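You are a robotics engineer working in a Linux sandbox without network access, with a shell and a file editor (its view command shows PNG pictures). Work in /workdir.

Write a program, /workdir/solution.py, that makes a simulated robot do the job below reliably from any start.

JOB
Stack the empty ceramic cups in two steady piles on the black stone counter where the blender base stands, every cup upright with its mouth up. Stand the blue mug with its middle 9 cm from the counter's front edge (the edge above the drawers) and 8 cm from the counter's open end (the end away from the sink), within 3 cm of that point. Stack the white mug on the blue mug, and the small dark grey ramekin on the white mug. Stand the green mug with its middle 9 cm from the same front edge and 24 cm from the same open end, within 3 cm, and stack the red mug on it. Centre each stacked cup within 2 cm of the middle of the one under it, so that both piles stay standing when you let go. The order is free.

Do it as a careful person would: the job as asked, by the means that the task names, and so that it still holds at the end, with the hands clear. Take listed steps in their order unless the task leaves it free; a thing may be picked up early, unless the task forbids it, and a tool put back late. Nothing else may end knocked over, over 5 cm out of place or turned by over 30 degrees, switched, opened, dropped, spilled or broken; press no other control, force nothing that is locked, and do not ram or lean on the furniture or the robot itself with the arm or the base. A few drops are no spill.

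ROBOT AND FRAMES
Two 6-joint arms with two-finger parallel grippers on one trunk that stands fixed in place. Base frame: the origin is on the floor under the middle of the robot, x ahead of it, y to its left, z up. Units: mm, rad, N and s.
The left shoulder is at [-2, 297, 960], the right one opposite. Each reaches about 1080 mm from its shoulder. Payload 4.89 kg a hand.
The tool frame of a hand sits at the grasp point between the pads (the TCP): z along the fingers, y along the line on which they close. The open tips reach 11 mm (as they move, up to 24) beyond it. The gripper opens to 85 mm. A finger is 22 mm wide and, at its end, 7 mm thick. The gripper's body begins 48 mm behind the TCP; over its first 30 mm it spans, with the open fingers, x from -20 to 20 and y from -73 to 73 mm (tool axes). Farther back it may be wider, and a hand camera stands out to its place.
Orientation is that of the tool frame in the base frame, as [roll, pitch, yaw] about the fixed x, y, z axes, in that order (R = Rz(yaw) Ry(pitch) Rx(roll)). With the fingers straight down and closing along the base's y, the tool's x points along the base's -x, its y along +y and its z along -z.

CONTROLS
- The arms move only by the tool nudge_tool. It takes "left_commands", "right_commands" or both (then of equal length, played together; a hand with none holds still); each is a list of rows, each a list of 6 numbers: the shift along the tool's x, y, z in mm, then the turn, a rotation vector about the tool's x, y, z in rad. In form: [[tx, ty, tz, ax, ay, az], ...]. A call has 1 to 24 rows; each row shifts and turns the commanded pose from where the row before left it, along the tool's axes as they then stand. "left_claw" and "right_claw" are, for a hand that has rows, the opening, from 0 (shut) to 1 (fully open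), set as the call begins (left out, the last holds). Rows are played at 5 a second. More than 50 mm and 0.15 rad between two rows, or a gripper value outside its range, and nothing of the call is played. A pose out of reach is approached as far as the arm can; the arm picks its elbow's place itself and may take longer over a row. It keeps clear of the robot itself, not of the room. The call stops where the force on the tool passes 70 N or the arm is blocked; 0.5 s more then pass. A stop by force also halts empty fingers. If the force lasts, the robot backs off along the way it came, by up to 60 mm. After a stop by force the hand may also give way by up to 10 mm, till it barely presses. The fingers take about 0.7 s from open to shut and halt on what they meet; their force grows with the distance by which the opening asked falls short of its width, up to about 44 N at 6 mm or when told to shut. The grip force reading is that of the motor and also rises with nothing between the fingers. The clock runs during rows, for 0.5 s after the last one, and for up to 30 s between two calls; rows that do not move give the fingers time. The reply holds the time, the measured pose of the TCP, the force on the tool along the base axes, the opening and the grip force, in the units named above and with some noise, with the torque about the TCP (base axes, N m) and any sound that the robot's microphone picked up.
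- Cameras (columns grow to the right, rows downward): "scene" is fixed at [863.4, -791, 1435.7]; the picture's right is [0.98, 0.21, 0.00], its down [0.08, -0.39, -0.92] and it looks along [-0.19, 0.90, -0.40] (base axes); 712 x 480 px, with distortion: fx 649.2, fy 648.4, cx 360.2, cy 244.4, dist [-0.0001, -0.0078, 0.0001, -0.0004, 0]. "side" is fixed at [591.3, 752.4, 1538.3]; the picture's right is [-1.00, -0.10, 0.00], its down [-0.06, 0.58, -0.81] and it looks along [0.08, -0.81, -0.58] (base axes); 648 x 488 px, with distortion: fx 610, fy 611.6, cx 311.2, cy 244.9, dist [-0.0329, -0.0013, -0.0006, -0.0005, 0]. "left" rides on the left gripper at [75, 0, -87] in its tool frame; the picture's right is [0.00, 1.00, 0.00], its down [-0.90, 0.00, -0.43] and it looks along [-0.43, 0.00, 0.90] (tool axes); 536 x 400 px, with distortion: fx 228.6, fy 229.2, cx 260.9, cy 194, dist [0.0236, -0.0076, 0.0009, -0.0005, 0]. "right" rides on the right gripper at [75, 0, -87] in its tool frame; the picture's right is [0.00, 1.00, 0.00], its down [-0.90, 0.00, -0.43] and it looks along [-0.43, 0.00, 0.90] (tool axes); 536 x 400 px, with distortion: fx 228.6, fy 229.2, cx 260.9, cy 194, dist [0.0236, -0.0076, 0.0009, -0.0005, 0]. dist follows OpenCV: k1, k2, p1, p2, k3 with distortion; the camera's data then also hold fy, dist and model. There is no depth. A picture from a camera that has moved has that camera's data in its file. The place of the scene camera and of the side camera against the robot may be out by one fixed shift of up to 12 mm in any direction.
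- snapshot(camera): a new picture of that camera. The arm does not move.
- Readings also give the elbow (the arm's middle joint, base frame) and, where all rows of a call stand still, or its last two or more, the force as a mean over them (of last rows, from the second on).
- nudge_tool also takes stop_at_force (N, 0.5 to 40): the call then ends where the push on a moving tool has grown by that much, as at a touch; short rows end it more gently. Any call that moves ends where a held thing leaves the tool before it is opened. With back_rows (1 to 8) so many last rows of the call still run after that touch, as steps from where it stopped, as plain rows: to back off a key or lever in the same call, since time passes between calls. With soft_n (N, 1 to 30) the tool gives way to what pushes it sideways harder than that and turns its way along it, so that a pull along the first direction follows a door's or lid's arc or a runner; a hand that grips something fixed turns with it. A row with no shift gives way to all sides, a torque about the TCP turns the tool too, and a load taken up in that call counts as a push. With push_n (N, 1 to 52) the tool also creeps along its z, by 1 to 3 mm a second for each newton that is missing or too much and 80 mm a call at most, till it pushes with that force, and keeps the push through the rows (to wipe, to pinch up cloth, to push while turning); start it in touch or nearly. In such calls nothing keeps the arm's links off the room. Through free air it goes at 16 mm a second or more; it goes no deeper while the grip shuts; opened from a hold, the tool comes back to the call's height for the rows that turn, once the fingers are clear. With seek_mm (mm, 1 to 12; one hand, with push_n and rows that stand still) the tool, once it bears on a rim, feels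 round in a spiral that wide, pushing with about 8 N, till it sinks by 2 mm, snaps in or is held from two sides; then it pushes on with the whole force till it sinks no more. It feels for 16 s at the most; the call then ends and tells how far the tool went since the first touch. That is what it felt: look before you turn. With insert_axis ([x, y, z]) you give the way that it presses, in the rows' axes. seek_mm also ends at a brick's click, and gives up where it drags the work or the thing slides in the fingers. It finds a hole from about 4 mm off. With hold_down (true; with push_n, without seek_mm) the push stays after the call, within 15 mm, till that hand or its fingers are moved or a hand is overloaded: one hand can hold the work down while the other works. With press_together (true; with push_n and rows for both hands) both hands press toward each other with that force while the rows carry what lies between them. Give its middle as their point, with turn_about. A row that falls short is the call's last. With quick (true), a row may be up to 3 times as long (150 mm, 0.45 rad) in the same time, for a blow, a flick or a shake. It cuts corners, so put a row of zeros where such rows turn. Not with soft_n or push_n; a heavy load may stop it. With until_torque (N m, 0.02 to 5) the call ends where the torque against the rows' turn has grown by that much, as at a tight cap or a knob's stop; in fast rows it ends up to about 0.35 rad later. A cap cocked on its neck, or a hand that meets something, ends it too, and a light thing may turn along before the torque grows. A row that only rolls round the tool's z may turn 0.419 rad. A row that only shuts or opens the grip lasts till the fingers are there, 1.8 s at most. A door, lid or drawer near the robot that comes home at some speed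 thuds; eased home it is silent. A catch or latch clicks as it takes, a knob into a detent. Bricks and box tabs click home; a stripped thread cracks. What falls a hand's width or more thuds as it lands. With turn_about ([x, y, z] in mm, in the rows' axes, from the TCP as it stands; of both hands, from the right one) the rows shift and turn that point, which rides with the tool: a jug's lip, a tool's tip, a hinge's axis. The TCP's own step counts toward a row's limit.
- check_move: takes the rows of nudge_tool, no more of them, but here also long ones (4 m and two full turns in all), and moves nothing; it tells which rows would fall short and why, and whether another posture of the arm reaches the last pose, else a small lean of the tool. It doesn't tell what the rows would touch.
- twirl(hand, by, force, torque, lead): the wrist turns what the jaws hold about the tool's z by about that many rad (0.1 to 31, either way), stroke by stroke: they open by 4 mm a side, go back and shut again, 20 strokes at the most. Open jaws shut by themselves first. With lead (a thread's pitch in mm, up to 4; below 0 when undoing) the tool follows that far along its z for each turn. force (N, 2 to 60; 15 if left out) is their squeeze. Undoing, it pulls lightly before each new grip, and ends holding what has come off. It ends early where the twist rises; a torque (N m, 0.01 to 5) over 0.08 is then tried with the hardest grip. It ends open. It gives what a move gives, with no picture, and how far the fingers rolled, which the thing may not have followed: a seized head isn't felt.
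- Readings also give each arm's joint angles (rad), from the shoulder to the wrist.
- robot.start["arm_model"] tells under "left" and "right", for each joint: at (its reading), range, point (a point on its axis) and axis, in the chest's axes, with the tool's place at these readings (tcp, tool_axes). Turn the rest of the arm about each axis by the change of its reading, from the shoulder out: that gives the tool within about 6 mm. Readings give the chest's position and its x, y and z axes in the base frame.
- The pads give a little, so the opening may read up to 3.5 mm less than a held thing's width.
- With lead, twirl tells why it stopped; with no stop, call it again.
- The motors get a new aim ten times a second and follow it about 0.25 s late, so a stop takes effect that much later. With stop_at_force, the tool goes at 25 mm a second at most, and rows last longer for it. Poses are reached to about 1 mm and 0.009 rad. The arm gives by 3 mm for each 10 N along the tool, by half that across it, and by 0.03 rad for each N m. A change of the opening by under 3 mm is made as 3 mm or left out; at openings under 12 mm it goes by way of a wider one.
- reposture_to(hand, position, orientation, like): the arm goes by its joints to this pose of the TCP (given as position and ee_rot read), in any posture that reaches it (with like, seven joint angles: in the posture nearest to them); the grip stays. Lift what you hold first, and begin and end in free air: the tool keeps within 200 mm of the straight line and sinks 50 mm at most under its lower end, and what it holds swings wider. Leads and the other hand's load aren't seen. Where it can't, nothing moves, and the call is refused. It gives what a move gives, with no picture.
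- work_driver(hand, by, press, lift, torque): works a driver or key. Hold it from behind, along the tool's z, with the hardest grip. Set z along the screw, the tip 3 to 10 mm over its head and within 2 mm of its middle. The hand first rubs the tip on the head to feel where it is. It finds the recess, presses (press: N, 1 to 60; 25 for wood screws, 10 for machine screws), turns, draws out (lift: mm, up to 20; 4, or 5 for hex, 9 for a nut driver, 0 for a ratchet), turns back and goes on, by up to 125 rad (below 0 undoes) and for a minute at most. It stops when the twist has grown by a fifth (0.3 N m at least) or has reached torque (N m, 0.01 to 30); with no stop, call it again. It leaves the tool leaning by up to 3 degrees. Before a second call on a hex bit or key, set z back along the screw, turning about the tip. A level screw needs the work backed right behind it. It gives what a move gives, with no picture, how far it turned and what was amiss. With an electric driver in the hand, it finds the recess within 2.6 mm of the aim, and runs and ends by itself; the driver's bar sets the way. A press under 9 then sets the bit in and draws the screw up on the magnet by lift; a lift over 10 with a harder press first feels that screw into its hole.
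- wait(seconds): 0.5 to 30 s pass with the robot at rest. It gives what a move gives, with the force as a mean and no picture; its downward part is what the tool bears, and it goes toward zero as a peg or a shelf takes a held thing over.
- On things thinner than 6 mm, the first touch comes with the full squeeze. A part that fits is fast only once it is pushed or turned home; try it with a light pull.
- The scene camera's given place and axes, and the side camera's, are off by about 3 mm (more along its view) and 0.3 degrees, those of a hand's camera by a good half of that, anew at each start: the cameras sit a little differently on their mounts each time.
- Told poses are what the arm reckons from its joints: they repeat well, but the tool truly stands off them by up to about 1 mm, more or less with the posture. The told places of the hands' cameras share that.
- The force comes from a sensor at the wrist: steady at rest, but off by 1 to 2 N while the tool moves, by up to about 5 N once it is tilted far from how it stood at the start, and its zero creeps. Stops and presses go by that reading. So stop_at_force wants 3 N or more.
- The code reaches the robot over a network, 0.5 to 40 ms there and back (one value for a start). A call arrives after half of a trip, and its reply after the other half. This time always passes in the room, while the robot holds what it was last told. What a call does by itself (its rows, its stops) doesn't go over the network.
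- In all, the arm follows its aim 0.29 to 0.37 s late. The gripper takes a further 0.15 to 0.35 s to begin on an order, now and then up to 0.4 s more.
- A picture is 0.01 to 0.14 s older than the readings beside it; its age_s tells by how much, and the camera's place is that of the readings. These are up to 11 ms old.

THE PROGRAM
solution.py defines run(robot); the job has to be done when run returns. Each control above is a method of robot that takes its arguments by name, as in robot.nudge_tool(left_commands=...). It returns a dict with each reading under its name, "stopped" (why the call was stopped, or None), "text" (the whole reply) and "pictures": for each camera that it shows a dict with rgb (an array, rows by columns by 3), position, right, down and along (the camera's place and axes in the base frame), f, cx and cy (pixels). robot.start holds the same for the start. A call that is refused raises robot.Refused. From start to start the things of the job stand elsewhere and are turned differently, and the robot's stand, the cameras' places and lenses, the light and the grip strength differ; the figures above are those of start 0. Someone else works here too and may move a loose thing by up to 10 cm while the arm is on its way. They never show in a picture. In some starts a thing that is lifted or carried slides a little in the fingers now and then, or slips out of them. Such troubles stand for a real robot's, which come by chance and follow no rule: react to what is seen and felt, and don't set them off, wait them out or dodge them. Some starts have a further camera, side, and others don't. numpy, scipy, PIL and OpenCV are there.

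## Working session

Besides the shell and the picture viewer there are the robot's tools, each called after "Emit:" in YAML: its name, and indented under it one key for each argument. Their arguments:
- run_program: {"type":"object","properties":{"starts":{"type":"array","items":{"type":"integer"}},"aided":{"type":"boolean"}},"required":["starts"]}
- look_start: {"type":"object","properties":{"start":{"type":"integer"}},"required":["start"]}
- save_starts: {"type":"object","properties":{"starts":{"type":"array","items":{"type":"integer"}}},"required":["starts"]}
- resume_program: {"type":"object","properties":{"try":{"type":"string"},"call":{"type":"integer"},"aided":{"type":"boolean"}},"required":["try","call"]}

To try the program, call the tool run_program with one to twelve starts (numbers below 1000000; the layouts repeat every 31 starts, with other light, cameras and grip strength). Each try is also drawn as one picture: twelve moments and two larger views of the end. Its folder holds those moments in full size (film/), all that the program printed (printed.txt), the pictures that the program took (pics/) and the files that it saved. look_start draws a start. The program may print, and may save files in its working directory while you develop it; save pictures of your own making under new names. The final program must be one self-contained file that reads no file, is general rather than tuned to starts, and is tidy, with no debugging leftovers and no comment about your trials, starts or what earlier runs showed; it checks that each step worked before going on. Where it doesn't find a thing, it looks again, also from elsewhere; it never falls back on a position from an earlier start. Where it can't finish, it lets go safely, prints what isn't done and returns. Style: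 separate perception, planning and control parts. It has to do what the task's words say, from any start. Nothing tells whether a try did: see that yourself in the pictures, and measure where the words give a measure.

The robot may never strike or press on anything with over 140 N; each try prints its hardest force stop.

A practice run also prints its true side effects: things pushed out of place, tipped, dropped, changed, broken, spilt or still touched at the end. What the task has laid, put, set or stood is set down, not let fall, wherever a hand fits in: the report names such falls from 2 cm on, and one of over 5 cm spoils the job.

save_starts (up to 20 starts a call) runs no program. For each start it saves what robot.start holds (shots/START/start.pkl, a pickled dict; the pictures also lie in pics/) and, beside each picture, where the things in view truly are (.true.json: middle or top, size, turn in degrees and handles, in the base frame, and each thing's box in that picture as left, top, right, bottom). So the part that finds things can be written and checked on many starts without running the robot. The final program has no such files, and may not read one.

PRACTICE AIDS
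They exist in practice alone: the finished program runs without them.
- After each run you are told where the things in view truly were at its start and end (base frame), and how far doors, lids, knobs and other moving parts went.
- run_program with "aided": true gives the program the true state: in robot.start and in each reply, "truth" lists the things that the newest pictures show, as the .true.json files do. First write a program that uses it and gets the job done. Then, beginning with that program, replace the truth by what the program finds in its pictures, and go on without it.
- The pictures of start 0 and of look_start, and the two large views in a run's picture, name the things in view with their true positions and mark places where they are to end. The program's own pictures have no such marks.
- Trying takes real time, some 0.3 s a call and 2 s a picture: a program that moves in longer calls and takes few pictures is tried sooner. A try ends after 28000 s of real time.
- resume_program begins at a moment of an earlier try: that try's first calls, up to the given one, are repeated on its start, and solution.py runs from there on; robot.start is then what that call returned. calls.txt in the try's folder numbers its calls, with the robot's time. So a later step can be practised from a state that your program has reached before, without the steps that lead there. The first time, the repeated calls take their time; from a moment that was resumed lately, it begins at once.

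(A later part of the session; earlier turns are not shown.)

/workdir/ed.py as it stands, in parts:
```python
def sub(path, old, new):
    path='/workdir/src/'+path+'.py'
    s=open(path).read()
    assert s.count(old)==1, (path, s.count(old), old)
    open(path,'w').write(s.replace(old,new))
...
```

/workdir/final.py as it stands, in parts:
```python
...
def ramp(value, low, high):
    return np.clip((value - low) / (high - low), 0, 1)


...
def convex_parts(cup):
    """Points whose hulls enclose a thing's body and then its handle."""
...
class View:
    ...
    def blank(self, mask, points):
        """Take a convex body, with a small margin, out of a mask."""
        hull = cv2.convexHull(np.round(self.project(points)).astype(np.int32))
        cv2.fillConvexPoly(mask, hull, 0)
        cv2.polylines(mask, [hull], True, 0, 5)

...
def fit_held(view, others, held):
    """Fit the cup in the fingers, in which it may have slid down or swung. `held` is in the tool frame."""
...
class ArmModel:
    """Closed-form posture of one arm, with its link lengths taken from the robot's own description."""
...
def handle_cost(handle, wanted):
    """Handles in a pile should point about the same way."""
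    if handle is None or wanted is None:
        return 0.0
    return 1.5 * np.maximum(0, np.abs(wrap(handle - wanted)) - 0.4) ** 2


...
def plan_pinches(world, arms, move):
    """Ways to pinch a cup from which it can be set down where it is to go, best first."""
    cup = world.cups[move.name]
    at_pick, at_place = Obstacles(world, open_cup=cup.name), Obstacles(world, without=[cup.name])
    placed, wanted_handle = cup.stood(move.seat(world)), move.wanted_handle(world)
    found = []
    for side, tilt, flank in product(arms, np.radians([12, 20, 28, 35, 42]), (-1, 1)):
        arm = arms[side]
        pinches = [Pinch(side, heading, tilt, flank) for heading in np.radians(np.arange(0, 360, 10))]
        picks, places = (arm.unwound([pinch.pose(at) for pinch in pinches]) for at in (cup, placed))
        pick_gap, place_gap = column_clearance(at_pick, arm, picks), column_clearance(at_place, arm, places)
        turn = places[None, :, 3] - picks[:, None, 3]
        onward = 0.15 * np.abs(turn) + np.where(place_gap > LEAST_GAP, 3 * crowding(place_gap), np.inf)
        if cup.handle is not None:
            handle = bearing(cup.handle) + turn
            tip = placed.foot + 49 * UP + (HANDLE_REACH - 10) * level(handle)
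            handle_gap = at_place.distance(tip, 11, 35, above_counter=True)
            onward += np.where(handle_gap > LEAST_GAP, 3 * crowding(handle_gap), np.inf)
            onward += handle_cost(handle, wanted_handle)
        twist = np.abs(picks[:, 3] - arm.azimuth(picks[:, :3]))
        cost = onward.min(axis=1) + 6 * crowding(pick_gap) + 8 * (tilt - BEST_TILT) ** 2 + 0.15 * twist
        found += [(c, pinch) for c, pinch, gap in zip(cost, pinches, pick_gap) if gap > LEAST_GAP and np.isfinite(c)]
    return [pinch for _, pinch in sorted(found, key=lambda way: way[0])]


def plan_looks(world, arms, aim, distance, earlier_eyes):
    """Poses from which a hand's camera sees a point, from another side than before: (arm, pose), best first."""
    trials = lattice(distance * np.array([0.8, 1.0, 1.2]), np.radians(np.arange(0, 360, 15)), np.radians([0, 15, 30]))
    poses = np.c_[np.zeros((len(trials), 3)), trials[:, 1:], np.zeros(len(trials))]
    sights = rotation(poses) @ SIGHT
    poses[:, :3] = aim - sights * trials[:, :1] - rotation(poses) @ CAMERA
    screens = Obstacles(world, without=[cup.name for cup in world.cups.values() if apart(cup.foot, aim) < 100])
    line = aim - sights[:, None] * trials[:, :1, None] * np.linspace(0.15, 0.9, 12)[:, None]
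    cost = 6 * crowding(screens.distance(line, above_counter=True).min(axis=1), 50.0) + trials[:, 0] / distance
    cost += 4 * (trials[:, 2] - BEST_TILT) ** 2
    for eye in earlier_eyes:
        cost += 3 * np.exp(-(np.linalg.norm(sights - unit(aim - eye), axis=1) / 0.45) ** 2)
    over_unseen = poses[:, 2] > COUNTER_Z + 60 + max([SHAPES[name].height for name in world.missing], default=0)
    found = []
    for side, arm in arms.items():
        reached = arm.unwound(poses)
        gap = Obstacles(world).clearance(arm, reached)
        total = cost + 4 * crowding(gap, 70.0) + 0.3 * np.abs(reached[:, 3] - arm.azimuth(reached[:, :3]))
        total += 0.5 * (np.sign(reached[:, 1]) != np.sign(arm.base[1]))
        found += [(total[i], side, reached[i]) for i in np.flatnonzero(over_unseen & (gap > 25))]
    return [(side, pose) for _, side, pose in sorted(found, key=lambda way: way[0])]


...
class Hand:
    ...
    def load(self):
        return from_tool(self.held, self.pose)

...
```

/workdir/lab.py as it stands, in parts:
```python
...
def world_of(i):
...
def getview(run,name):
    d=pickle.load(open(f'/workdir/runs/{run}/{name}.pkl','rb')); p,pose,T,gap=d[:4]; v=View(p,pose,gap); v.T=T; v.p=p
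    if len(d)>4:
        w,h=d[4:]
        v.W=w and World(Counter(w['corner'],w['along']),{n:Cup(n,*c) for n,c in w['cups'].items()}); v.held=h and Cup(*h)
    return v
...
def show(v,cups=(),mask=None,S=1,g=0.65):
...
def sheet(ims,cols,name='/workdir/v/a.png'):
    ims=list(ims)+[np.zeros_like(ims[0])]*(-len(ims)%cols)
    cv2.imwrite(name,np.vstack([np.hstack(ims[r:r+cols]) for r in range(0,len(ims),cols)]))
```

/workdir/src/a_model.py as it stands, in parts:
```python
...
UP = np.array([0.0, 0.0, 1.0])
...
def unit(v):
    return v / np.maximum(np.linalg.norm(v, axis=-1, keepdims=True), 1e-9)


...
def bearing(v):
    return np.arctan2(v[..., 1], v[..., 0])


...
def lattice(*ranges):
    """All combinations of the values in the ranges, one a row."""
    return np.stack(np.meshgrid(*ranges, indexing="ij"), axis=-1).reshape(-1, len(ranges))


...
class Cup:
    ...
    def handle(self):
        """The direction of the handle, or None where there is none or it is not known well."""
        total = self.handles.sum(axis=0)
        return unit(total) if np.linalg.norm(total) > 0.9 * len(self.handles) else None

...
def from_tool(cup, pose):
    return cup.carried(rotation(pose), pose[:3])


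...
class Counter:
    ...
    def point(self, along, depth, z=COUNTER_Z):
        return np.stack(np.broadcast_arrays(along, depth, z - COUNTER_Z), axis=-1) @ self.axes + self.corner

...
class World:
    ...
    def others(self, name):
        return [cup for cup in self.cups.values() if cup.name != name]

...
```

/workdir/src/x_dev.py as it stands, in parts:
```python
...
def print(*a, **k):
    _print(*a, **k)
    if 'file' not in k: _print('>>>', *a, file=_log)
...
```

```bash
cd /workdir && cat src/e_job.py src/x_dev.py lab.py build.sh
```

```text
# ======================================================================================
# The job
# ======================================================================================

OUTWARD = {"left": 1, "right": -1}
MAX_ROUNDS = 24         # of moving a cup, good or bad
MAX_SEARCHES = 2        # for one thing, in vain
MAX_LOOKS = 10          # in one search
NEAR_LOOK, FAR_LOOK = 280.0, 380.0


def rest_pose(side):
    """Beside the trunk, out of the other arm's way."""
    return np.array([330.0, 430.0 * OUTWARD[side], 1230.0, 0.0, 0.0, 0.0])


class Job:
    def __init__(self, robot):
        self.hands = {side: Hand(robot, side) for side in OUTWARD}
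        self.arms = {side: hand.arm for side, hand in self.hands.items()}
        self.world = None
        self.set_downs = dict.fromkeys(ORDER, 0)
        self.searches = dict.fromkeys(SHAPES, 0)

    # ---- getting about

    def go(self, hand, pose, gap=None):
        """Take an empty hand to a pose. Returns whether there was a way."""
        path = PathPlanner(Obstacles(self.world), hand.arm, hand.pose, hand.arm.unwound(pose)).plan()
        if path is not None:
            hand.follow(path[1:], FAST, gap)
        return path is not None

    def rest(self, side):
        hand = self.hands[side]
        if travel(np.array([hand.pose, rest_pose(side)]))[0] > 20 and not self.go(hand, rest_pose(side)):
            raise Setback(f"the {side} arm finds no way back")

    def use(self, side):
        """The hand of that side, once the other one is out of its way."""
        for other in self.hands.keys() - {side}:
            self.rest(other)
        return self.hands[side]

    def rise(self, hand):
        """Draw an empty hand straight up, over the rims, as far as there is room under the wall cabinets."""
        poses = np.array([raised(hand.pose, by) for by in np.arange(0, HOVER + 1, 5)])
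        gaps = Obstacles(World(self.world.counter)).clearance(hand.arm, poses)
        room = np.cumprod(gaps >= min(LEAST_GAP, gaps[0]))
        hand.glide([poses[room.sum() - 1]], CARRYING)

    # ---- looking

    def look(self, hand, wanted=(), searching=False):
        """Take a picture and bring the world up to date. Returns the view and the names of the things seen."""
        view, world = hand.view(), self.world
        if searching:
            discover(view, world)
        if hand.held is not None:
            fit = fit_held(view, world.others(None), hand.held)
            if not (hand.pinching and fit.confirms):
                raise Setback(f"the {hand.held.name} cup is not seen in the fingers")
            hand.held = to_tool(fit.cup, view.pose)
            world = replace(world, cups={**world.cups, fit.cup.name: fit.cup})
        seen = {name for name in sorted(self.world.cups, key=lambda name: name not in wanted)
                if follow_up(view, world, name, name in wanted)}
        self.world.cups = {name: world.cups[name] for name in self.world.cups if name in world.cups}
        return view, seen

    def look_at(self, aim, distance, earlier, wanted=()):
        """Look at a point, from another side than in the earlier views, and add the new view to these."""
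        for side, pose in plan_looks(self.world, self.arms, aim, distance, [view.eye for view in earlier])[:8]:
            hand = self.use(side)
            if self.go(hand, pose, FULL_OPENING):
                view, seen = self.look(hand, wanted, searching=True)
                earlier.append(view)
                return seen
        raise Setback("no place to look from can be reached")

    def find_counter(self):
        """Find the counter's corner roughly from both sides of the trunk, then closely from over the counter."""
        for ahead, tilt in ((340, 0.15), (280, 0.0), (340, 0.4)):
            for side, hand in self.hands.items():
                hand.follow([[ahead, 230 * OUTWARD[side], 1260, -0.3 * OUTWARD[side], tilt, 0]], FAST, FULL_OPENING)
            rough = find_counter([hand.view() for hand in self.hands.values()])
            if rough is None:
                continue
            self.world = World(rough)
            hand = self.use("right")
            if self.go(hand, np.r_[rough.point(190, 110, 1210), bearing(rough.axes[1]), 0, 0]):
                view = hand.view()
                counter = find_counter([view], rough)
                if counter is not None and apart(counter.corner, rough.corner) < 40:
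                    self.world = World(counter)
                    discover(view, self.world)
                    return view
            self.rest("right")
        self.world = None
        raise Setback("the counter's corner is not found")

    def search(self, views):
        """Look round until the things, and the directions of the mugs' handles, are known."""
        world, aims = self.world, []
        sought = [name for name in world.missing if self.searches[name] < MAX_SEARCHES]
        for _ in range(MAX_LOOKS):
            lost = [name for name in sought if name not in world.cups]
            if not lost:
                break
            aims.append(where_to_search(world, lost, views, aims))
            self.look_at(aims[-1], FAR_LOOK, views)
        for name in SHAPES:
            self.searches[name] = 0 if name in world.cups else self.searches[name] + 1
        for name in 2 * ORDER:
            if name in world.cups and SHAPES[name] is MUG and world.cups[name].handle is None:
                self.look_at(world.cups[name].rim, NEAR_LOOK, views, [name])

    def inspect(self):
        """Look at the cups that are in place, from a second and third side if need be. Returns those not seen."""
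        unseen, views = {name for name in ORDER if in_place(self.world, name, UPRIGHT)}, []
        while unseen and len(views) < 3:
            aim = np.mean([self.world.cups[name].rim for name in unseen], axis=0) - UP * 30
            unseen = (unseen - self.look_at(aim, NEAR_LOOK, views)) & self.world.cups.keys()
        return unseen

    # ---- taking a cup

    def take(self, pinches, name):
        """Pinch a cup and lift it, looking on the way down whether it is still where it was."""
        for pinch in pinches[:10]:
            hand = self.use(pinch.side)
            if self.go(hand, raised(pinch.pose(self.world.cups[name]), HOVER), APPROACH_GAP):
                break
        else:
            raise Setback(f"there is no way to the {name} cup")
        self.close_in(hand, pinch, name, SHAPES[name].pinch_depth + 10)
        self.close_in(hand, pinch, name, 0.0)
        self.confirm(hand, name, 6.0)
        hand.set_gap(0.0)
        if not hand.pinching:
            hand.set_gap(APPROACH_GAP)
            raise Setback(f"the fingers did not close on the {name} cup's wall")
        hand.held = to_tool(self.world.cups.pop(name), hand.pose)
        hand.follow([raised(hand.pose, CARRY_HEIGHT + 2)], CAREFUL)
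        self.look(hand)
        return hand

    def confirm(self, hand, name, tolerance):
        before = self.world.cups[name].rim
        if name not in self.look(hand, [name])[1]:
            if name in self.world.cups:
                self.world.lose(name)
            raise Setback(f"the {name} cup is not where it was")
        if apart(self.world.cups[name].rim, before) > tolerance:
            raise Setback(f"the {name} cup has been moved")

    def close_in(self, hand, pinch, name, height):
        """Look at the cup, then bring the open fingers to a height over the pinch."""
        self.confirm(hand, name, 14.0)
        pose = hand.arm.unwound(pinch.pose(self.world.cups[name]))
        if column_clearance(Obstacles(self.world, open_cup=name), hand.arm, pose[None])[0] < 1:
            raise Setback(f"there is less room at the {name} cup than it seemed")
        if hand.feel_towards(raised(pose, height), CAREFUL, force=5.0):
            raise Setback(f"the fingers met something on their way to the {name} cup")

    # ---- carrying it and setting it down

    def check_seat(self, move):
        if move.onto is not None and not in_place(self.world, move.onto, UPRIGHT):
            raise Setback(f"the {move.onto} cup is no longer in its place")

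    def carry(self, hand, move):
        """Bring the held cup over its seat, with a look at it and at the way before the last stretch."""
        for last_stretch in (False, True):
            self.check_seat(move)
            pose = plan_set_down(self.world, hand.arm, hand.pose, hand.held, move)
            path = None if pose is None else \
                PathPlanner(Obstacles(self.world), hand.arm, hand.pose, raised(pose, CARRY_HEIGHT), hand.held).plan()
            if path is None:
                raise Setback(f"there is no way for the {move.name} cup")
            length = travel(path).sum()
            if last_stretch or length < 180:
                return hand.follow(path[1:], CARRYING)
            hand.follow(resample(path, np.linspace(0, 1 - 120 / length, 60)), CARRYING)
            self.look(hand, [move.onto])

    def seat_offset(self, hand, move):
        """Look at the held cup and at its seat. Returns how far its foot is from the seat."""
        view, _ = self.look(hand)
        self.check_seat(move)
        if move.onto is not None:
            fit = fit_in_place(view, self.world.others(move.onto) + [hand.load], self.world.cups[move.onto])
            if fit.confirms:
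                self.world.cups[move.onto] = fit.cup
            elif fit.on_edges < 0.45:
                raise Setback(f"the {move.onto} cup is not seen under the {move.name} cup")
        return hand.load.foot - move.seat(self.world)

    def steer(self, hand, move, height):
        """Hold the cup upright at a height over its seat, as closely as the arm's readings allow."""
        seat = move.seat(self.world)
        for _ in range(3):
            hand.follow([hand.arm.unwound(upright_pose(hand.pose, hand.held, seat + UP * height))], CAREFUL)
            if apart(hand.load.foot, seat) < 0.4 or move.onto is None:
                break

    def seat(self, hand, move):
        """Centre the held cup over its seat by sight and lower it until it stands there."""
        tolerance = 8.0 if move.onto is None else 1.3 if hand.held.shape is MUG else 2.5
        for attempt in range(4):
            for _ in range(3):
                offset = self.seat_offset(hand, move)
                if np.hypot(*offset[:2]) < 2 + tolerance and hand.load.lean < 0.05:
                    break
                self.steer(hand, move, CARRY_HEIGHT)
            self.steer(hand, move, 5.0)
            touched = hand.feel_towards(raised(hand.pose, -18), CREEPING, force=4.0)
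            offset = self.seat_offset(hand, move)
            if touched and np.hypot(*offset[:2]) < tolerance * (1 + attempt / 3) and offset[2] < 6:
                return
            hand.follow([raised(hand.pose, 16)], CAREFUL)
        raise Setback(f"the {move.name} cup does not settle on its seat")

    def put(self, hand, move):
        """Carry the held cup to its seat, set it down, let go and see how it stands."""
        self.carry(hand, move)
        self.seat(hand, move)
        cup = hand.load
        hand.set_gap(APPROACH_GAP)
        hand.held = None
        self.world.cups[cup.name] = cup.stood(np.r_[cup.foot[:2], move.seat(self.world)[2]])
        self.set_downs[cup.name] += move.onto is not None
        self.rise(hand)
        self.confirm(hand, cup.name, np.inf)

    # ---- the whole

    def recover(self):
        """After a setback: set down what is still held, and draw the hands up from among the cups."""
        for hand in self.hands.values():
            if hand.held is not None:
                self.get_rid_of_load(hand)
            if Obstacles(self.world).clearance(hand.arm, raised(hand.pose, -20)[None])[0] < 15 or hand.pose[2] < 1040:
                self.rise(hand)

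    def get_rid_of_load(self, hand):
        name = hand.held.name
        for _ in range(2):
            if hand.held is not None and hand.pinching:
                try:
                    self.put(hand, Move(name, spot=free_spot(self.world, name, hand.load.foot)))
                except Setback as setback:
                    print(f"Setback: {setback}.")
        if hand.held is not None:
            if hand.pinching:
                hand.feel_towards(raised(hand.pose, COUNTER_Z - 15 - hand.load.foot[2]), CAREFUL, force=4.0)
                hand.set_gap(APPROACH_GAP)
            self.world.leads[name], hand.held = hand.load.foot, None
            self.rise(hand)

    def next_move(self):
        """The next move and the pinches for it, or None where there is nothing left that can be done."""
        most_lean = {name: STRAIGHT if count < 3 and name in self.world.cups and not self.world.on_top_of(name) else UPRIGHT
                     for name, count in self.set_downs.items()}
        for move in useful_moves(self.world, most_lean):
            pinches = plan_pinches(self.world, self.arms, move)
            if pinches:
                return move, pinches
        return None

    def work(self):
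        """Move cups until a last look shows that no more is to be done. Returns the cups that it did not show."""
        views = [self.find_counter()]
        unseen = None
        for _ in range(MAX_ROUNDS):
            try:
                self.search(views)
                views = []
                if "blender" not in self.world.cups:
                    print("The blender base is not found, so it is not safe to reach among the cups.")
                    break
                plan = self.next_move()
                if plan is not None:
                    move, pinches = plan
                    unseen = None
                    self.put(self.take(pinches, move.name), move)
                elif unseen is None:
                    unseen = self.inspect()
                else:
                    break
            except Setback as setback:
                print(f"Setback: {setback}.")
                self.recover()
        return unseen or set()


def run(robot):
    job, unseen = Job(robot), set()
    try:
        unseen = job.work()
        for side in job.hands:
            job.rest(side)
    except Setback as setback:
        print(f"Stopping: {setback}.")
    undone = [name for name in ORDER if job.world is None or not in_place(job.world, name, UPRIGHT)]
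    if undone:
        print("Not done: these cups are not in their places:", ", ".join(undone))
    elif unseen:
        print("Both piles are built, but the last look did not show:", ", ".join(sorted(unseen)))
    else:
        print("Done: both piles stand.")


# ---- DEV ONLY
import pickle, time, functools
_log = open("log.txt", "w", buffering=1)
_state = dict(n=0, job=None)
np.set_printoptions(precision=1, suppress=True, linewidth=220)
def L(*a): print(*a, file=_log)
_print = print
def print(*a, **k):
    _print(*a, **k)
    if 'file' not in k: _print('>>>', *a, file=_log)
def _wrap(cls, name, before=None, after=None):
    f = getattr(cls, name)
    @functools.wraps(f)
    def g(*a, **k):
        if before: before(*a, **k)
        r = f(*a, **k)
        if after: after(r, *a, **k)
        return r
    setattr(cls, name, g)
def _uv(p):
    j = _state['job']
    return j.world.counter.local(p) if j and j.world else p
def _view(self):
    r = self.robot.snapshot(camera=self.side); p = r["pictures"][self.side]; _state['n'] += 1
    j = _state['job']
    W = j.world and dict(corner=j.world.counter.corner, along=j.world.counter.along, cups={n: (c.foot, c.axis, c.handles) for n, c in j.world.cups.items()})
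    H = self.held and (self.held.name, self.held.foot, self.held.axis, self.held.handles)
    pickle.dump((p, self.pose, r.get('truth', []), float(self.reading('opening')), W, H), open(f"v{_state['n']:03}.pkl", 'wb'))
    L(f"  view {_state['n']} {self.side} t={self.reply['time_s']} at {_uv(self.pose[:3])} {np.degrees(self.pose[3:])} open {self.reading('opening')} F {self.reading('force')}")
    return View(p, self.pose, float(self.reading("opening")))
Hand.view = _view
_wrap(Job, '__init__', after=lambda r, j, *a: _state.update(job=j))
_wrap(Hand, 'play', after=lambda r, h, *a, **k: r and L('   stopped:', r[:150], _uv(h.pose[:3]), 'F', h.reading('force'), 'open', h.reading('opening')))
for _n in ('take', 'carry', 'seat', 'search', 'inspect', 'recover', 'rest', 'rise', 'get_rid_of_load'):
    _wrap(Job, _n, before=lambda j, *a, _n=_n, **k: L(_n, *[x for x in a if isinstance(x, (str, Move))], a[0][0] if _n == 'take' else ''))
_wrap(Job, 'seat_offset', after=lambda r, j, h, m: L('   offset', r.round(2).tolist(), 'lean', round(np.degrees(h.load.lean), 1)))
_wrap(Job, 'steer', after=lambda r, j, h, m, z: L('   steered', (h.load.foot - m.seat(j.world)).round(2).tolist()))
_wrap(Job, 'put', after=lambda r, j, h, m: L('PUT', m.name, _uv(j.world.cups[m.name].foot), 'lean', round(np.degrees(j.world.cups[m.name].lean), 1)))
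def _logfit(name):
    f = globals()[name]
    def g(view, *a, **k):
        r = f(view, *a, **k); c = r.cup
        extra = f" moved {to_tool(c, view.pose).foot - a[1].foot}" if name == 'fit_held' else ''
        L(f"      {name[4:]:9}{c.name:8}{r.evidence:.2f} ({r.on_edges:.2f} {r.in_view:.2f} {r.glaze:.2f}) {'ok' if r.confirms else '--'} {_uv(c.foot)} lean {np.degrees(c.lean):.1f} h{len(c.handles)}{extra}")
        return r
    globals()[name] = g
for _n in ('fit_anywhere', 'fit_in_place', 'fit_stacked', 'fit_held'): _logfit(_n)
import sys,time,os
exec(''.join(open(f'/workdir/src/{n}.py').read() for n in ['a_model','b_see','c_plan']))
from dev import *
np.set_printoptions(precision=2,suppress=True,linewidth=200)
def world_of(i):
    T=truth(i); c=corner(i)+UP*914; W=World(Counter(c,U))
    mugs=[t for t in T if t['name']=='mug']
    for n,uv in dict(white=(407,120),blue=(332,276),red=(347,445),green=(501,366)).items():
        t=min(mugs,key=lambda t:np.linalg.norm(W.counter.local(np.array(t['centre'],float))[:2]-uv))
        W.cups[n]=Cup(n,np.r_[axis_of(t),914],handles=level(np.radians(t['yaw']-60))[None])
    t=[t for t in T if t['name']=='ramekin'][0]; W.cups['ramekin']=Cup('ramekin',np.r_[axis_of(t),914])
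    W.cups['blender']=Cup('blender',W.counter.point(119.6,289.4))
    return W
def getview(run,name):
    d=pickle.load(open(f'/workdir/runs/{run}/{name}.pkl','rb')); p,pose,T,gap=d[:4]; v=View(p,pose,gap); v.T=T; v.p=p
    if len(d)>4:
        w,h=d[4:]
        v.W=w and World(Counter(w['corner'],w['along']),{n:Cup(n,*c) for n,c in w['cups'].items()}); v.held=h and Cup(*h)
    return v
def true_near(v,foot,kind):
    T=[t for t in v.T if t['name']==kind]
    f=lambda t:np.r_[axis_of(t),t['centre'][2]-t['size'][2]/2]
    t=min(T,key=lambda t:np.linalg.norm(f(t)-foot)); return f(t),t
def show(v,cups=(),mask=None,S=1,g=0.65):
    im=gam(np.clip(v.image,0,255)[:,:,::-1],g).copy()
    m=v.clear if mask is None else mask
    im[m==0]=im[m==0]*0.7+np.array([60,0,60])
    im=cv2.resize(im,None,fx=S,fy=S,interpolation=cv2.INTER_CUBIC)
    for c in cups:
        if c is None: continue
        P,N,ok,_=outline(c.shape,c.foot[None],c.axis[None],v.eye,60)
        for q in (v.project(P[ok])+.5)*S-.5: cv2.circle(im,(int(round(q[0])),int(round(q[1]))),1 if S>1 else 0,(0,255,255),-1)
        if c.handle is not None:
            q=v.project(np.array([c.rim-8*c.axis+r*c.handle for r in (40,70)]))*S; cv2.line(im,tuple(q[0].astype(int)),tuple(q[1].astype(int)),(255,255,0),1)
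    return im
def sheet(ims,cols,name='/workdir/v/a.png'):
    ims=list(ims)+[np.zeros_like(ims[0])]*(-len(ims)%cols)
    cv2.imwrite(name,np.vstack([np.hstack(ims[r:r+cols]) for r in range(0,len(ims),cols)]))
cd /workdir; cat src/a_model.py src/b_see.py src/c_plan.py src/d_control.py src/e_job.py > final.py
if [ "$1" = final ]; then cp final.py solution.py; else cat final.py src/x_dev.py > solution.py; fi
python -c "import ast;ast.parse(open('/workdir/solution.py').read())"
```

```bash
cd /workdir && cat > t20.py <<'E'
from lab import *
ims=[]
for run,n in (('009_start17','v027'),('009_start17','v030'),('009_start18','v028'),('009_start18','v029')):
    v=getview(run,n)
    f=fit_held(v,v.W.others(None),v.held)
    print(f.on_edges,f.in_view,f.glaze)
    ims.append(show(v,[f.cup],S=1.5))
sheet(ims,2)
E
python t20.py; sed -n 1,60p runs/009_start13/log.txt | cut -c1-170
```

```text
0.5096807453296338 0.5745614035087719 0.8176608884182732
0.5552758888688448 0.5745614035087719 0.9171587757987454
0.5678602159684445 0.5789473684210527 0.8187340426387419
0.5771425815003515 0.5921052631578947 0.9424875562861358
  view 1 left t=2.5 at [ 339.6  229.9 1259.9] [-17.2   8.4   0. ] open 85.1 F [0.  0.  0.8]
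  view 2 right t=4.6 at [ 339.8 -230.3 1259.7] [17.   8.7  0.1] open 85.1 F [0.6 0.5 0.1]
rest left 
  view 3 right t=11.1 at [ 189.6  109.8 1209.5] [44.7 -0.1  0.2] open 85.1 F [-0.7 -0.1  0.3]
      anywhere blender 0.15 (0.51 0.60 0.95) ok [118.7 282.2 913.2] lean 0.1 h0
      anywhere white   0.67 (0.92 1.00 0.99) ok [407.1  63.9 913.6] lean 0.2 h48
      anywhere blue    0.29 (0.74 0.60 0.99) ok [366.8 244.3 914.7] lean 0.0 h48
      anywhere green   0.10 (1.00 0.13 0.99) -- [478.8 344.4 913.5] lean 0.0 h48
      anywhere red     0.19 (0.80 0.35 0.99) ok [348.3 386.3 914.7] lean 0.1 h48
search 
rest right 
  view 4 left t=23.7 at [  28.6  231.  1174.4] [-15.   29.9   0. ] open 85.1 F [-0.6  1.5  1.7]
      anywhere blender 0.29 (0.54 1.00 0.96) ok [119.3 285.5 917.2] lean 0.1 h0
      anywhere green   0.47 (0.84 0.79 0.99) ok [489.8 348.  914.2] lean 0.0 h48
      anywhere red     0.00 (0.00 0.00 0.00) -- [ -66.7  177.6 1121.5] lean 0.0 h48
      in_place blue    0.43 (0.93 0.63 0.98) ok [370.3 246.8 916.1] lean 0.1 h2
      in_place blender 0.29 (0.54 1.00 0.96) ok [119.4 285.5 917.2] lean 0.1 h0
rest left 
  view 5 right t=36.2 at [ 541.2  257.2 1139.3] [74.8 30.2  0.1] open 85.1 F [-0.3  0.5 -1.1]
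      anywhere green   0.54 (0.79 1.00 0.98) ok [479.1 341.7 914.9] lean 0.0 h48
      anywhere red     0.47 (0.82 0.83 0.99) ok [351.  385.2 915.2] lean 0.1 h48
      stacked  red     0.00 (0.28 1.00 0.11) -- [ 477.8  336.3 1008.3] lean 8.9 h48
      anywhere ramekin 0.00 (0.00 0.00 0.00) -- [ 595.5  161.8 1142.2] lean 0.0 h0
      stacked  ramekin 0.00 (0.00 0.00 0.00) -- [ 407.4   63.8 1005.6] lean 0.0 h0
      in_place blue    0.40 (0.65 1.00 0.97) ok [368.1 244.8 914.3] lean 0.1 h2
      in_place green   0.55 (0.80 1.00 0.98) ok [479.1 341.6 914.9] lean 0.1 h13
      in_place red     0.48 (0.82 0.83 0.99) ok [350.7 385.4 915.1] lean 0.2 h25
rest left 
  view 6 right t=41.0 at [ 427.1  198.7 1133.5] [60.  29.9  0.3] open 85.1 F [ 0.3  0.6 -1.6]
      anywhere ramekin 0.08 (0.36 0.71 0.99) -- [254.2 394.7 913.5] lean 0.0 h0
      stacked  ramekin 0.00 (0.00 0.00 0.00) -- [ 407.4   63.8 1005.6] lean 0.0 h0
      in_place blue    0.56 (0.81 1.00 0.94) ok [367.4 244.8 914.8] lean 0.0 h2
      in_place blender 0.24 (0.58 0.73 0.96) ok [120.2 281.3 913.5] lean 0.2 h0
      in_place green   0.53 (0.78 1.00 0.99) ok [478.  342.  914.9] lean 0.1 h13
      in_place red     0.51 (0.84 0.86 0.99) ok [348.7 387.1 914.1] lean 0.2 h25
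>>> Setback: no place to look from can be reached.
recover 
search 
rest left 
  view 7 right t=45.2 at [ 353.4  220.7 1220.2] [15.1 15.3 -0.1] open 85.1 F [0.5 1.4 0. ]
      anywhere ramekin 0.26 (0.62 0.70 0.95) ok [ 33.3 553.  912.4] lean 0.1 h0
      stacked  ramekin 0.12 (0.65 0.36 0.70) ok [ 406.2   64.2 1005.5] lean 21.0 h0
      in_place white   0.20 (0.78 0.37 0.88) ok [407.8  65.5 913.6] lean 0.2 h2
      in_place blue    0.49 (0.74 1.00 0.98) ok [367.4 245.4 915.2] lean 0.1 h2
      in_place blender 0.04 (0.34 0.41 0.99) -- [130.5 279.3 917. ] lean 0.1 h0
      anywhere blender 0.07 (0.44 0.38 0.99) -- [119.2 283.8 913.9] lean 0.0 h0
      in_place green   0.42 (0.67 1.00 0.99) ok [478.9 343.7 914.2] lean 0.1 h8
      in_place red     0.49 (0.74 1.00 0.98) ok [349.3 386.6 915.1] lean 0.1 h14
rest right 
  view 8 left t=55.3 at [-171.4  499.9 1218.9] [-29.9  29.9  -0.3] open 85.1 F [-0.5  1.3  1.5]
      anywhere ramekin 0.46 (0.71 1.00 1.00) ok [ 36.2 552.9 916.1] lean 0.0 h0
      stacked  ramekin 0.23 (0.61 1.00 0.55) ok [ 403.8   65.8 1003.2] lean 13.3 h0
      in_place blender 0.36 (0.61 1.00 1.00) ok [124.5 282.  915.3] lean 0.1 h0
      in_place ramekin 0.46 (0.71 1.00 1.00) ok [ 35.8 552.8 916.5] lean 0.0 h0
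take blue Pinch(side='right', heading=np.float64(6.1086523819801535), tilt=np.float64(0.3490658503988659), flank=-1)
rest left 
  view 9 right t=65.9 at [ 345.5  272.7 1073. ] [-9.6 20.2  0. ] open 50.4 F [0.7 1.6 1.1]
      in_place blue    0.66 (0.91 1.00 0.99) ok [367.9 246.3 913.8] lean 0.1 h1
      in_place green   0.27 (0.67 0.64 0.98) ok [478.  342.9 914.4] lean 0.0 h1
      in_place red     0.47 (0.87 0.76 1.00) ok [349.2 386.9 914.2] lean 0.1 h4
```

View /workdir/v/a.png

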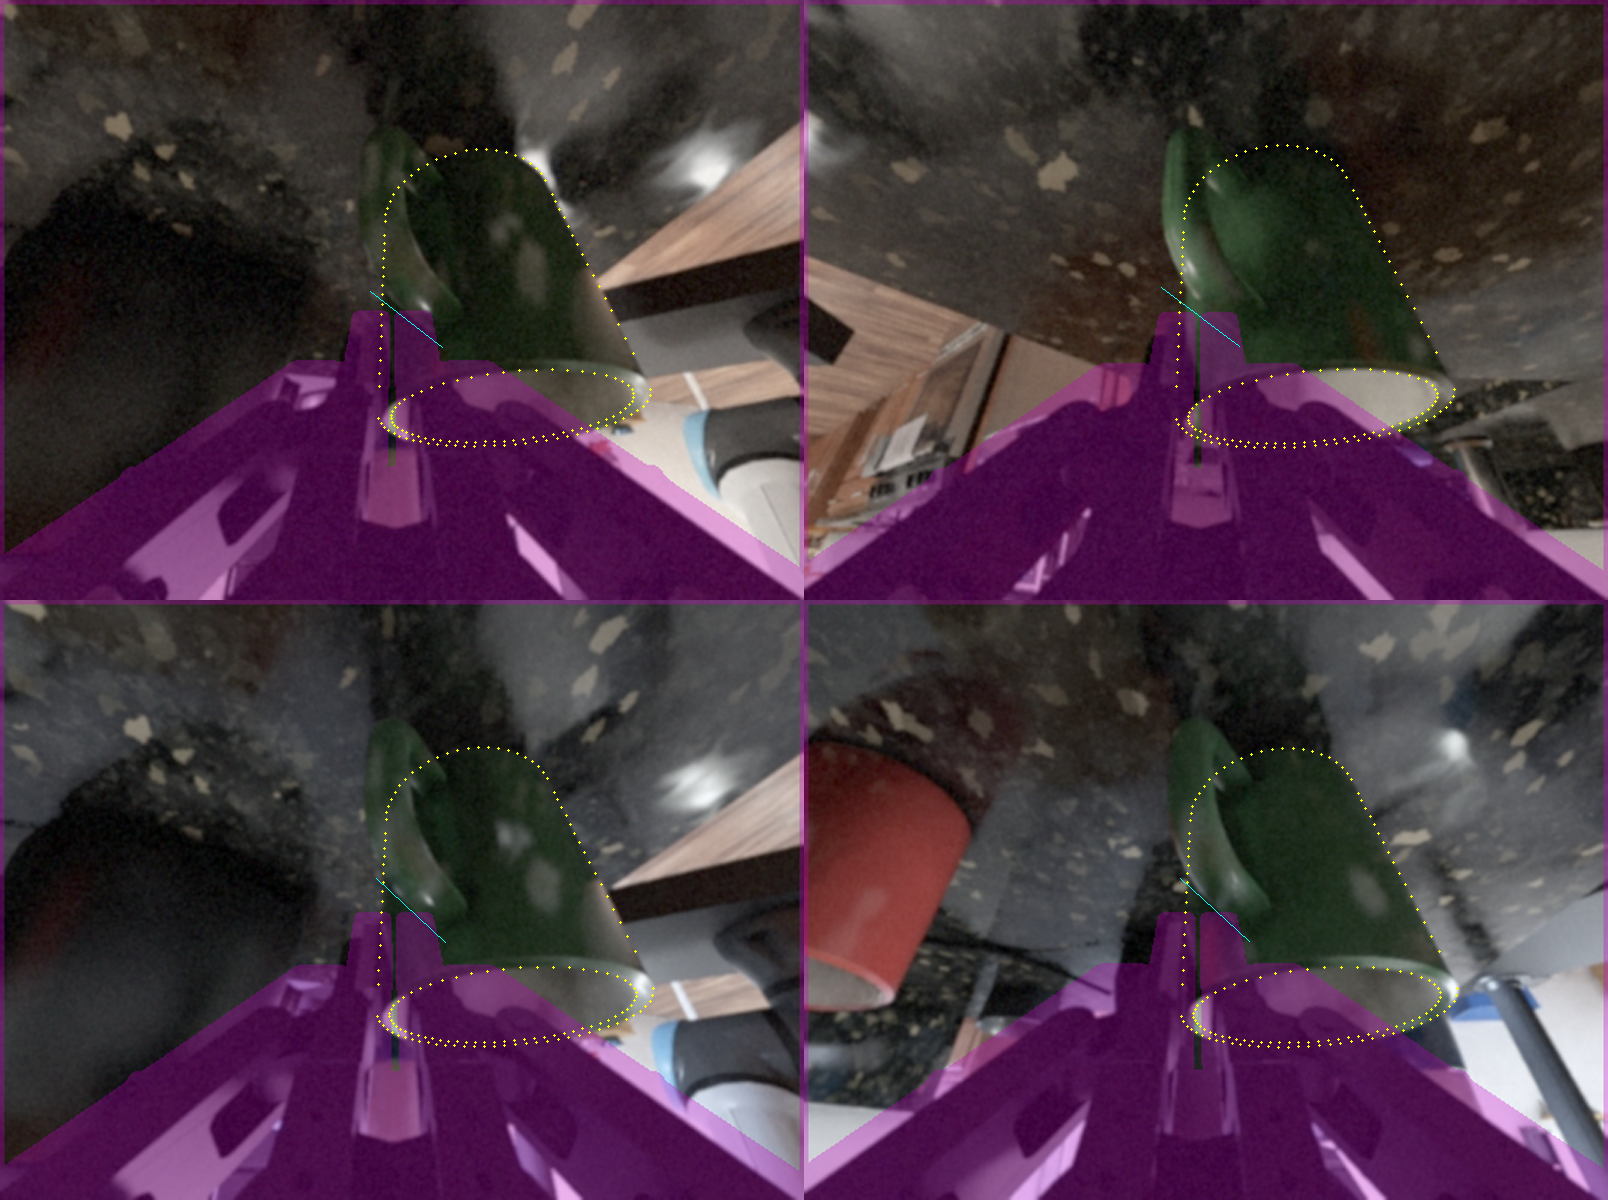

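```bash
cd /workdir && cat > t21.py <<'E'
from lab import *
import pickle
print(open('t14.py').read()[:900])
E
python t21.py; ls runs | tr '\n' ' '; cat ed.py
```

```text
# offline feasibility over the saved layouts
exec(open('lab.py').read())
for i in range(20):
    S=load(i); arms={s:ArmModel(S,s) for s in ('left','right')}; W=world_of(i); out=[]
    for n in ORDER:
        m=goal_move(W,n); P=plan_pinches(W,arms,m)
        if not P: out.append(f'{n} NONE'); continue
        p=P[0]; pose=arms[p.side].unwound(p.pose(W.cups[n])); g=column_clearance(Obstacles(W,open_cup=n),arms[p.side],pose[None])[0]
        held=to_tool(W.cups.pop(n),pose); d=plan_set_down(W,arms[p.side],pose,held,m)
        path=PathPlanner(Obstacles(W),arms[p.side],raised(pose,24),raised(d,22),held)
        pa=path.plan(); gp=path.gaps(resample(pa,np.linspace(0,1,80)))[0].min() if pa is not None else np.nan
        W.cups[n]=from_tool(held,d)
        out.append(f'{n[:3]} {len(P):3} {p.side[0]} t{np.degrees(p.tilt):2.0f} g{g:3.0f}/{gp:3.0f} d{np.degrees(d[3]-pose[3]):4.0f}')
    print(f'
002_start0 003_start0 004_start1 004_start2 004_start3 004_start4 004_start5 004_start6 004_start7 004_start8 005_start4 006_start0 006_start1 007_start1 007_start2 007_start7 007_start8 008_start10 008_start11 008_start12 008_start3 008_start4 008_start5 008_start6 008_start9 009_start13 009_start14 009_start15 009_start16 009_start17 009_start18 009_start19 009_start4 def sub(path, old, new):
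    path='/workdir/src/'+path+'.py'
    s=open(path).read()
    assert s.count(old)==1, (path, s.count(old), old)
    open(path,'w').write(s.replace(old,new))
def between(path, a, b, new):
    path='/workdir/src/'+path+'.py'
    s=open(path).read()
    i=s.index(a); j=s.index(b,i) if b else len(s)
    open(path,'w').write(s[:i]+new+s[j:])
```

```bash
cd /workdir && cat > t21.py <<'E'
exec(open('lab.py').read())
for i in range(20):
    S=load(i); arms={s:ArmModel(S,s) for s in ('left','right')}; W=world_of(i); W.cups.pop('ramekin'); out=[]
    for uv in lattice((400, 70, 230), (300, 490, 120)):
        out.append(len(plan_looks(W,arms,W.counter.point(*uv)+UP*40,380,[])))
    print(i,out)
E
python t21.py
cat > t22.py <<'E'
exec(open('lab.py').read())
import glob
from multiprocessing import Pool
def one(f):
    run,n=f.split('/')[1],f.split('/')[2][:-4]
    d=pickle.load(open(f,'rb'))
    if len(d)<6 or not d[5] or d[5][0]=='ramekin': return None
    v=getview(run,n); c=from_tool(v.held,v.pose)
    if c.handle is None: return None
    facing=c.handle@unit((v.eye-c.rim)*[1,1,0])
    a=fit_held(v,v.W.others(None),v.held)
    if facing>0.3:
        v.blank(v.frame,convex_parts(c)[1]); b=fit_held(v,v.W.others(None),v.held)
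    else: b=a
    return run,n,c.name,facing,a.on_edges,b.on_edges,a.in_view,b.in_view,np.linalg.norm(a.cup.foot-b.cup.foot),np.linalg.norm(a.cup.foot-c.foot),np.linalg.norm(b.cup.foot-c.foot)
R=[r for r in Pool(8).map(one,sorted(glob.glob('runs/00[789]_*/v*.pkl'))) if r]
print(len(R))
for r in R:
    if r[3]>0.3 or r[4]<0.65: print(*r[:3],np.array(r[3:]))
E
nproc; time python t22.py
```

```text
0 [42, 0, 143, 103, 18, 299, 66, 0, 199]
1 [48, 0, 159, 105, 18, 303, 68, 0, 213]
2 [48, 0, 159, 105, 18, 303, 68, 0, 213]
3 [48, 0, 159, 105, 18, 303, 68, 0, 213]
4 [34, 0, 121, 99, 16, 286, 62, 0, 184]
5 [42, 0, 143, 103, 18, 298, 66, 0, 200]
6 [48, 0, 159, 105, 18, 303, 68, 0, 213]
7 [42, 0, 138, 101, 16, 290, 65, 0, 206]
8 [48, 0, 158, 105, 18, 303, 68, 0, 213]
9 [34, 0, 121, 99, 16, 286, 62, 0, 185]
10 [42, 0, 138, 101, 16, 291, 65, 0, 206]
11 [44, 0, 155, 106, 21, 296, 67, 0, 196]
12 [48, 0, 159, 105, 18, 303, 68, 0, 213]
13 [50, 0, 171, 105, 19, 305, 69, 0, 210]
14 [48, 0, 159, 105, 18, 303, 68, 0, 213]
15 [48, 0, 159, 105, 18, 303, 68, 0, 213]
16 [34, 0, 121, 99, 16, 286, 62, 0, 185]
17 [48, 0, 159, 105, 18, 303, 68, 0, 213]
18 [50, 0, 171, 105, 19, 305, 69, 0, 210]
19 [42, 0, 138, 101, 16, 291, 65, 0, 206]
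2
341
007_start7 v010 blue [1.   0.96 0.95 0.55 0.45 0.04 3.96 3.99]
007_start7 v011 blue [1.   0.91 0.89 0.56 0.47 0.11 1.9  2.01]
007_start7 v012 blue [1.   0.92 0.9  0.57 0.48 0.12 0.58 0.65]
007_start7 v013 blue [1.   0.9  0.88 0.57 0.48 0.15 0.52 0.52]
007_start7 v027 white [0.76 0.8  0.9  0.55 0.42 0.17 3.82 3.92]
007_start7 v028 white [0.78 0.84 0.91 0.55 0.42 0.24 0.8  0.92]
007_start7 v029 white [0.78 0.84 0.94 0.55 0.41 0.16 0.55 0.55]
007_start7 v030 white [0.78 0.83 0.95 0.55 0.41 0.16 0.46 0.58]
008_start10 v036 red [0.98 0.86 0.82 0.56 0.42 0.18 3.32 3.13]
008_start10 v037 red [0.99 0.84 0.86 0.58 0.44 0.04 7.25 7.25]
008_start10 v038 red [0.99 0.8  0.8  0.58 0.46 0.41 0.24 0.62]
008_start10 v039 red [0.98 0.76 0.88 0.59 0.44 3.77 0.7  4.17]
008_start10 v040 red [0.98 0.85 0.92 0.6  0.46 0.26 5.78 5.95]
008_start10 v041 red [0.98 0.83 0.84 0.6  0.47 0.03 0.57 0.6 ]
008_start10 v042 red [0.98 0.82 0.86 0.6  0.47 0.11 0.18 0.24]
008_start3 v008 blue [0.99 0.91 0.88 0.55 0.44 0.19 2.13 2.25]
008_start3 v009 blue [0.99 0.88 0.86 0.56 0.45 0.01 1.33 1.32]
008_start3 v010 blue [0.99 0.85 0.82 0.57 0.45 0.02 0.54 0.55]
008_start3 v011 blue [0.99 0.9  0.87 0.57 0.45 0.04 0.14 0.14]
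008_start3 v032 red [1.   0.9  0.87 0.57 0.45 0.02 1.06 1.05]
008_start3 v033 red [1.   0.92 0.9  0.58 0.45 0.01 1.6  1.6 ]
008_start3 v034 red [1.   0.86 0.85 0.58 0.46 0.08 0.26 0.31]
008_start3 v035 red [1.   0.79 0.75 0.59 0.49 1.86 0.25 2.01]
008_start3 v036 red [1.   0.81 0.78 0.58 0.45 0.11 0.63 0.55]
008_start3 v037 red [1.   0.83 0.8  0.58 0.45 0.12 0.32 0.37]
008_start3 v042 red [0.84 0.77 0.84 0.58 0.46 0.09 1.21 1.2 ]
008_start3 v043 red [0.84 0.75 0.8  0.59 0.48 0.08 1.46 1.42]
008_start3 v044 red [0.84 0.68 0.73 0.59 0.48 0.19 0.5  0.51]
008_start3 v045 red [0.84 0.69 0.74 0.6  0.48 0.1  0.23 0.3 ]
008_start3 v046 red [0.84 0.72 0.79 0.59 0.48 0.66 0.34 0.99]
009_start17 v026 green [0.96 0.68 0.8  0.58 0.44 0.02 1.91 1.91]
009_start17 v027 green [0.96 0.51 0.58 0.57 0.44 0.19 1.86 1.93]
009_start17 v028 green [0.96 0.67 0.77 0.59 0.45 0.07 1.4  1.43]
009_start17 v029 green [0.96 0.6  0.71 0.59 0.45 0.13 0.86 0.78]
009_start17 v030 green [0.96 0.56 0.62 0.57 0.44 3.19 3.24 0.26]
009_start17 v031 green [0.96 0.59 0.71 0.59 0.45 0.47 0.31 0.31]
009_start17 v032 green [0.96 0.55 0.62 0.59 0.45 0.58 0.35 0.78]
009_start18 v027 green [0.97 0.6  0.73 0.59 0.45 0.09 1.29 1.28]
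009_start18 v028 green [0.97 0.57 0.69 0.58 0.45 0.81 1.17 0.76]
009_start18 v029 green [0.97 0.58 0.69 0.59 0.45 0.14 0.56 0.52]
009_start18 v030 green [0.97 0.59 0.72 0.59 0.45 0.11 0.47 0.44]
009_start18 v031 green [0.97 0.6  0.74 0.59 0.45 0.07 0.42 0.42]
009_start4 v010 blue [0.44 0.87 0.9  0.55 0.44 0.01 1.76 1.75]
009_start4 v011 blue [0.44 0.87 0.92 0.55 0.43 0.04 0.76 0.74]
009_start4 v012 blue [0.44 0.92 0.96 0.56 0.44 0.12 0.57 0.5 ]
009_start4 v013 blue [0.44 0.92 0.96 0.56 0.43 0.11 0.3  0.33]
real	2m8.131s
user	4m1.271s
sys	0m9.510s
```

```bash
cd /workdir && cat > e1.py <<'E'
from ed import *
sub('c_plan','''    trials = lattice(distance * np.array([0.8, 1.0, 1.2]), np.radians(np.arange(0, 360, 15)), np.radians([0, 15, 30]))
''','''    headings, tilts = np.radians(np.arange(0, 360, 15)), np.radians([0, 15, 30, 42])
    trials = lattice(distance * np.array([0.8, 1.0, 1.2]), headings, tilts)
''')
sub('c_plan','''            onward += handle_cost(handle, wanted_handle)
''','''            onward += handle_cost(handle, wanted_handle)
            before_camera = -np.cos(bearing(cup.handle) - picks[:, None, 3])
            onward += 0.8 * ramp(before_camera, 0.3, 0.8)
''')
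E
python e1.py; python t21.py | head -5; python t14.py
```

```text
0 [81, 22, 194, 168, 56, 377, 115, 41, 264]
1 [88, 24, 212, 173, 56, 384, 119, 42, 281]
2 [88, 24, 212, 173, 56, 384, 119, 42, 281]
3 [88, 24, 212, 173, 56, 384, 119, 42, 281]
4 [74, 21, 173, 162, 53, 364, 110, 38, 248]
 0 blu 185 r t20 g 29/ 25 d -30 | whi 323 r t20 g 29/ 22 d  -0 | gre  58 r t28 g 28/ 43 d  50 | red  67 r t35 g 28/ 22 d  -0 | ram  90 l t20 g 17/ 22 d   0
 1 blu 184 r t20 g 29/ 24 d   0 | whi 383 r t20 g 29/ 22 d  -0 | gre  44 l t35 g 20/ 40 d 120 | red 103 r t35 g 28/ 22 d  -0 | ram 102 l t20 g 17/ 22 d  -0
 2 blu 181 r t20 g 29/ 26 d   0 | whi 383 r t20 g 29/ 22 d   0 | gre  78 r t28 g 28/ 37 d   0 | red 118 r t35 g 28/ 22 d  -0 | ram  88 l t20 g 17/ 22 d  -0
 3 blu 244 r t20 g 29/ 28 d   0 | whi 401 r t20 g 29/ 22 d   0 | gre  68 r t35 g 16/ 27 d 165 | red  78 r t35 g 26/ 22 d   0 | ram 105 l t20 g 17/ 22 d   0
 4 blu 160 r t12 g 20/ 28 d -90 | whi 301 r t20 g 29/ 22 d  -0 | gre  39 r t28 g 27/ 33 d  75 | red  48 r t35 g 28/ 22 d  -0 | ram 115 l t20 g 17/ 18 d  -0
 5 blu 228 r t20 g 29/ 32 d   0 | whi 325 r t20 g 29/ 22 d   0 | gre  89 r t28 g 28/ 57 d  15 | red  68 r t35 g 28/ 22 d  -0 | ram  92 l t20 g 17/ 22 d   0
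 6 blu 180 r t20 g 29/ 30 d   0 | whi 402 r t20 g 29/ 22 d  -0 | gre 128 r t28 g 28/ 40 d  55 | red  98 r t35 g 28/ 22 d  -0 | ram 114 l t20 g 17/ 13 d   0
 7 blu 200 l t20 g 28/ 24 d 105 | whi 389 r t20 g 29/ 22 d   0 | gre  51 r t28 g 28/ 34 d   0 | red  56 r t35 g 28/ 22 d  -0 | ram  91 l t20 g 17/ 22 d  -0
 8 blu 225 r t20 g 21/ 34 d-100 | whi 404 r t20 g 29/ 22 d   0 | gre 104 r t28 g 25/ 31 d 110 | red  90 r t35 g 28/ 22 d   0 | ram  84 l t20 g 17/ 22 d  -0
 9 blu 137 r t20 g 29/ 27 d  -0 | whi 339 r t20 g 29/ 22 d   0 | gre  16 r t35 g 24/ 21 d -10 | red  53 r t35 g 28/ 22 d  -0 | ram 126 l t20 g 17/ 22 d   0
10 blu 209 r t12 g 24/ 22 d 145 | whi 407 r t20 g 29/ 22 d   0 | gre  49 r t28 g 28/ 30 d   0 | red  82 r t35 g 28/ 22 d   0 | ram 108 l t20 g 17/  9 d  -0
11 blu 208 r t20 g 28/ 19 d -10 | whi 359 r t20 g 29/ 22 d  -0 | gre  83 r t28 g 28/ 33 d   0 | red 101 r t35 g 28/ 22 d  -0 | ram  92 l t20 g 17/ 22 d  -0
12 blu 208 r t20 g 29/ 21 d  85 | whi 381 r t20 g 29/ 22 d  -0 | gre  91 r t28 g 28/ 44 d   0 | red  89 r t35 g 28/ 22 d   0 | ram 129 l t20 g 17/ 22 d  -0
13 blu 254 r t20 g 24/ 32 d 165 | whi 380 r t20 g 29/ 22 d   0 | gre 107 r t28 g 28/ 37 d  -0 | red 130 r t35 g 28/ 22 d  -0 | ram 112 l t20 g 17/  6 d   0
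14 blu 190 l t20 g 27/ 23 d  85 | whi 389 r t20 g 29/ 22 d  -0 | gre  91 r t28 g 28/ 34 d  -0 | red  90 r t35 g 28/ 22 d  -0 | ram  93 l t20 g 17/ 22 d  -0
15 blu 254 r t20 g 29/ 24 d   0 | whi 403 r t20 g 29/ 22 d  -0 | gre  89 r t28 g 28/ 40 d   0 | red 108 r t35 g 28/ 22 d  -0 | ram 130 l t20 g 17/ 22 d  -0
16 blu 172 r t20 g 24/ 26 d 150 | whi 326 r t20 g 29/ 22 d   0 | gre  20 r t35 g 28/ 32 d  -0 | red  59 r t35 g 28/ 22 d  -0 | ram 111 l t20 g 17/ 10 d  -0
17 blu 187 r t20 g 29/ 26 d   0 | whi 388 r t20 g 29/ 22 d  -0 | gre  62 r t28 g 16/ 28 d 160 | red 117 r t28 g 24/ 22 d  -5 | ram 127 l t20 g 17/ 21 d  -0
18 blu 216 l t35 g 25/ 17 d 180 | whi 383 r t20 g 29/ 22 d   0 | gre  69 r t35 g 18/ 30 d 145 | red 107 r t35 g 28/ 22 d  -0 | ram 111 l t20 g 17/ 22 d   0
19 blu 161 r t20 g 29/ 16 d   0 | whi 375 r t20 g 29/ 22 d   0 | gre  51 r t28 g 28/ 33 d   0 | red  48 l t35 g 28/ 22 d   0 | ram 113 l t20 g 17/ 20 d  -0
```

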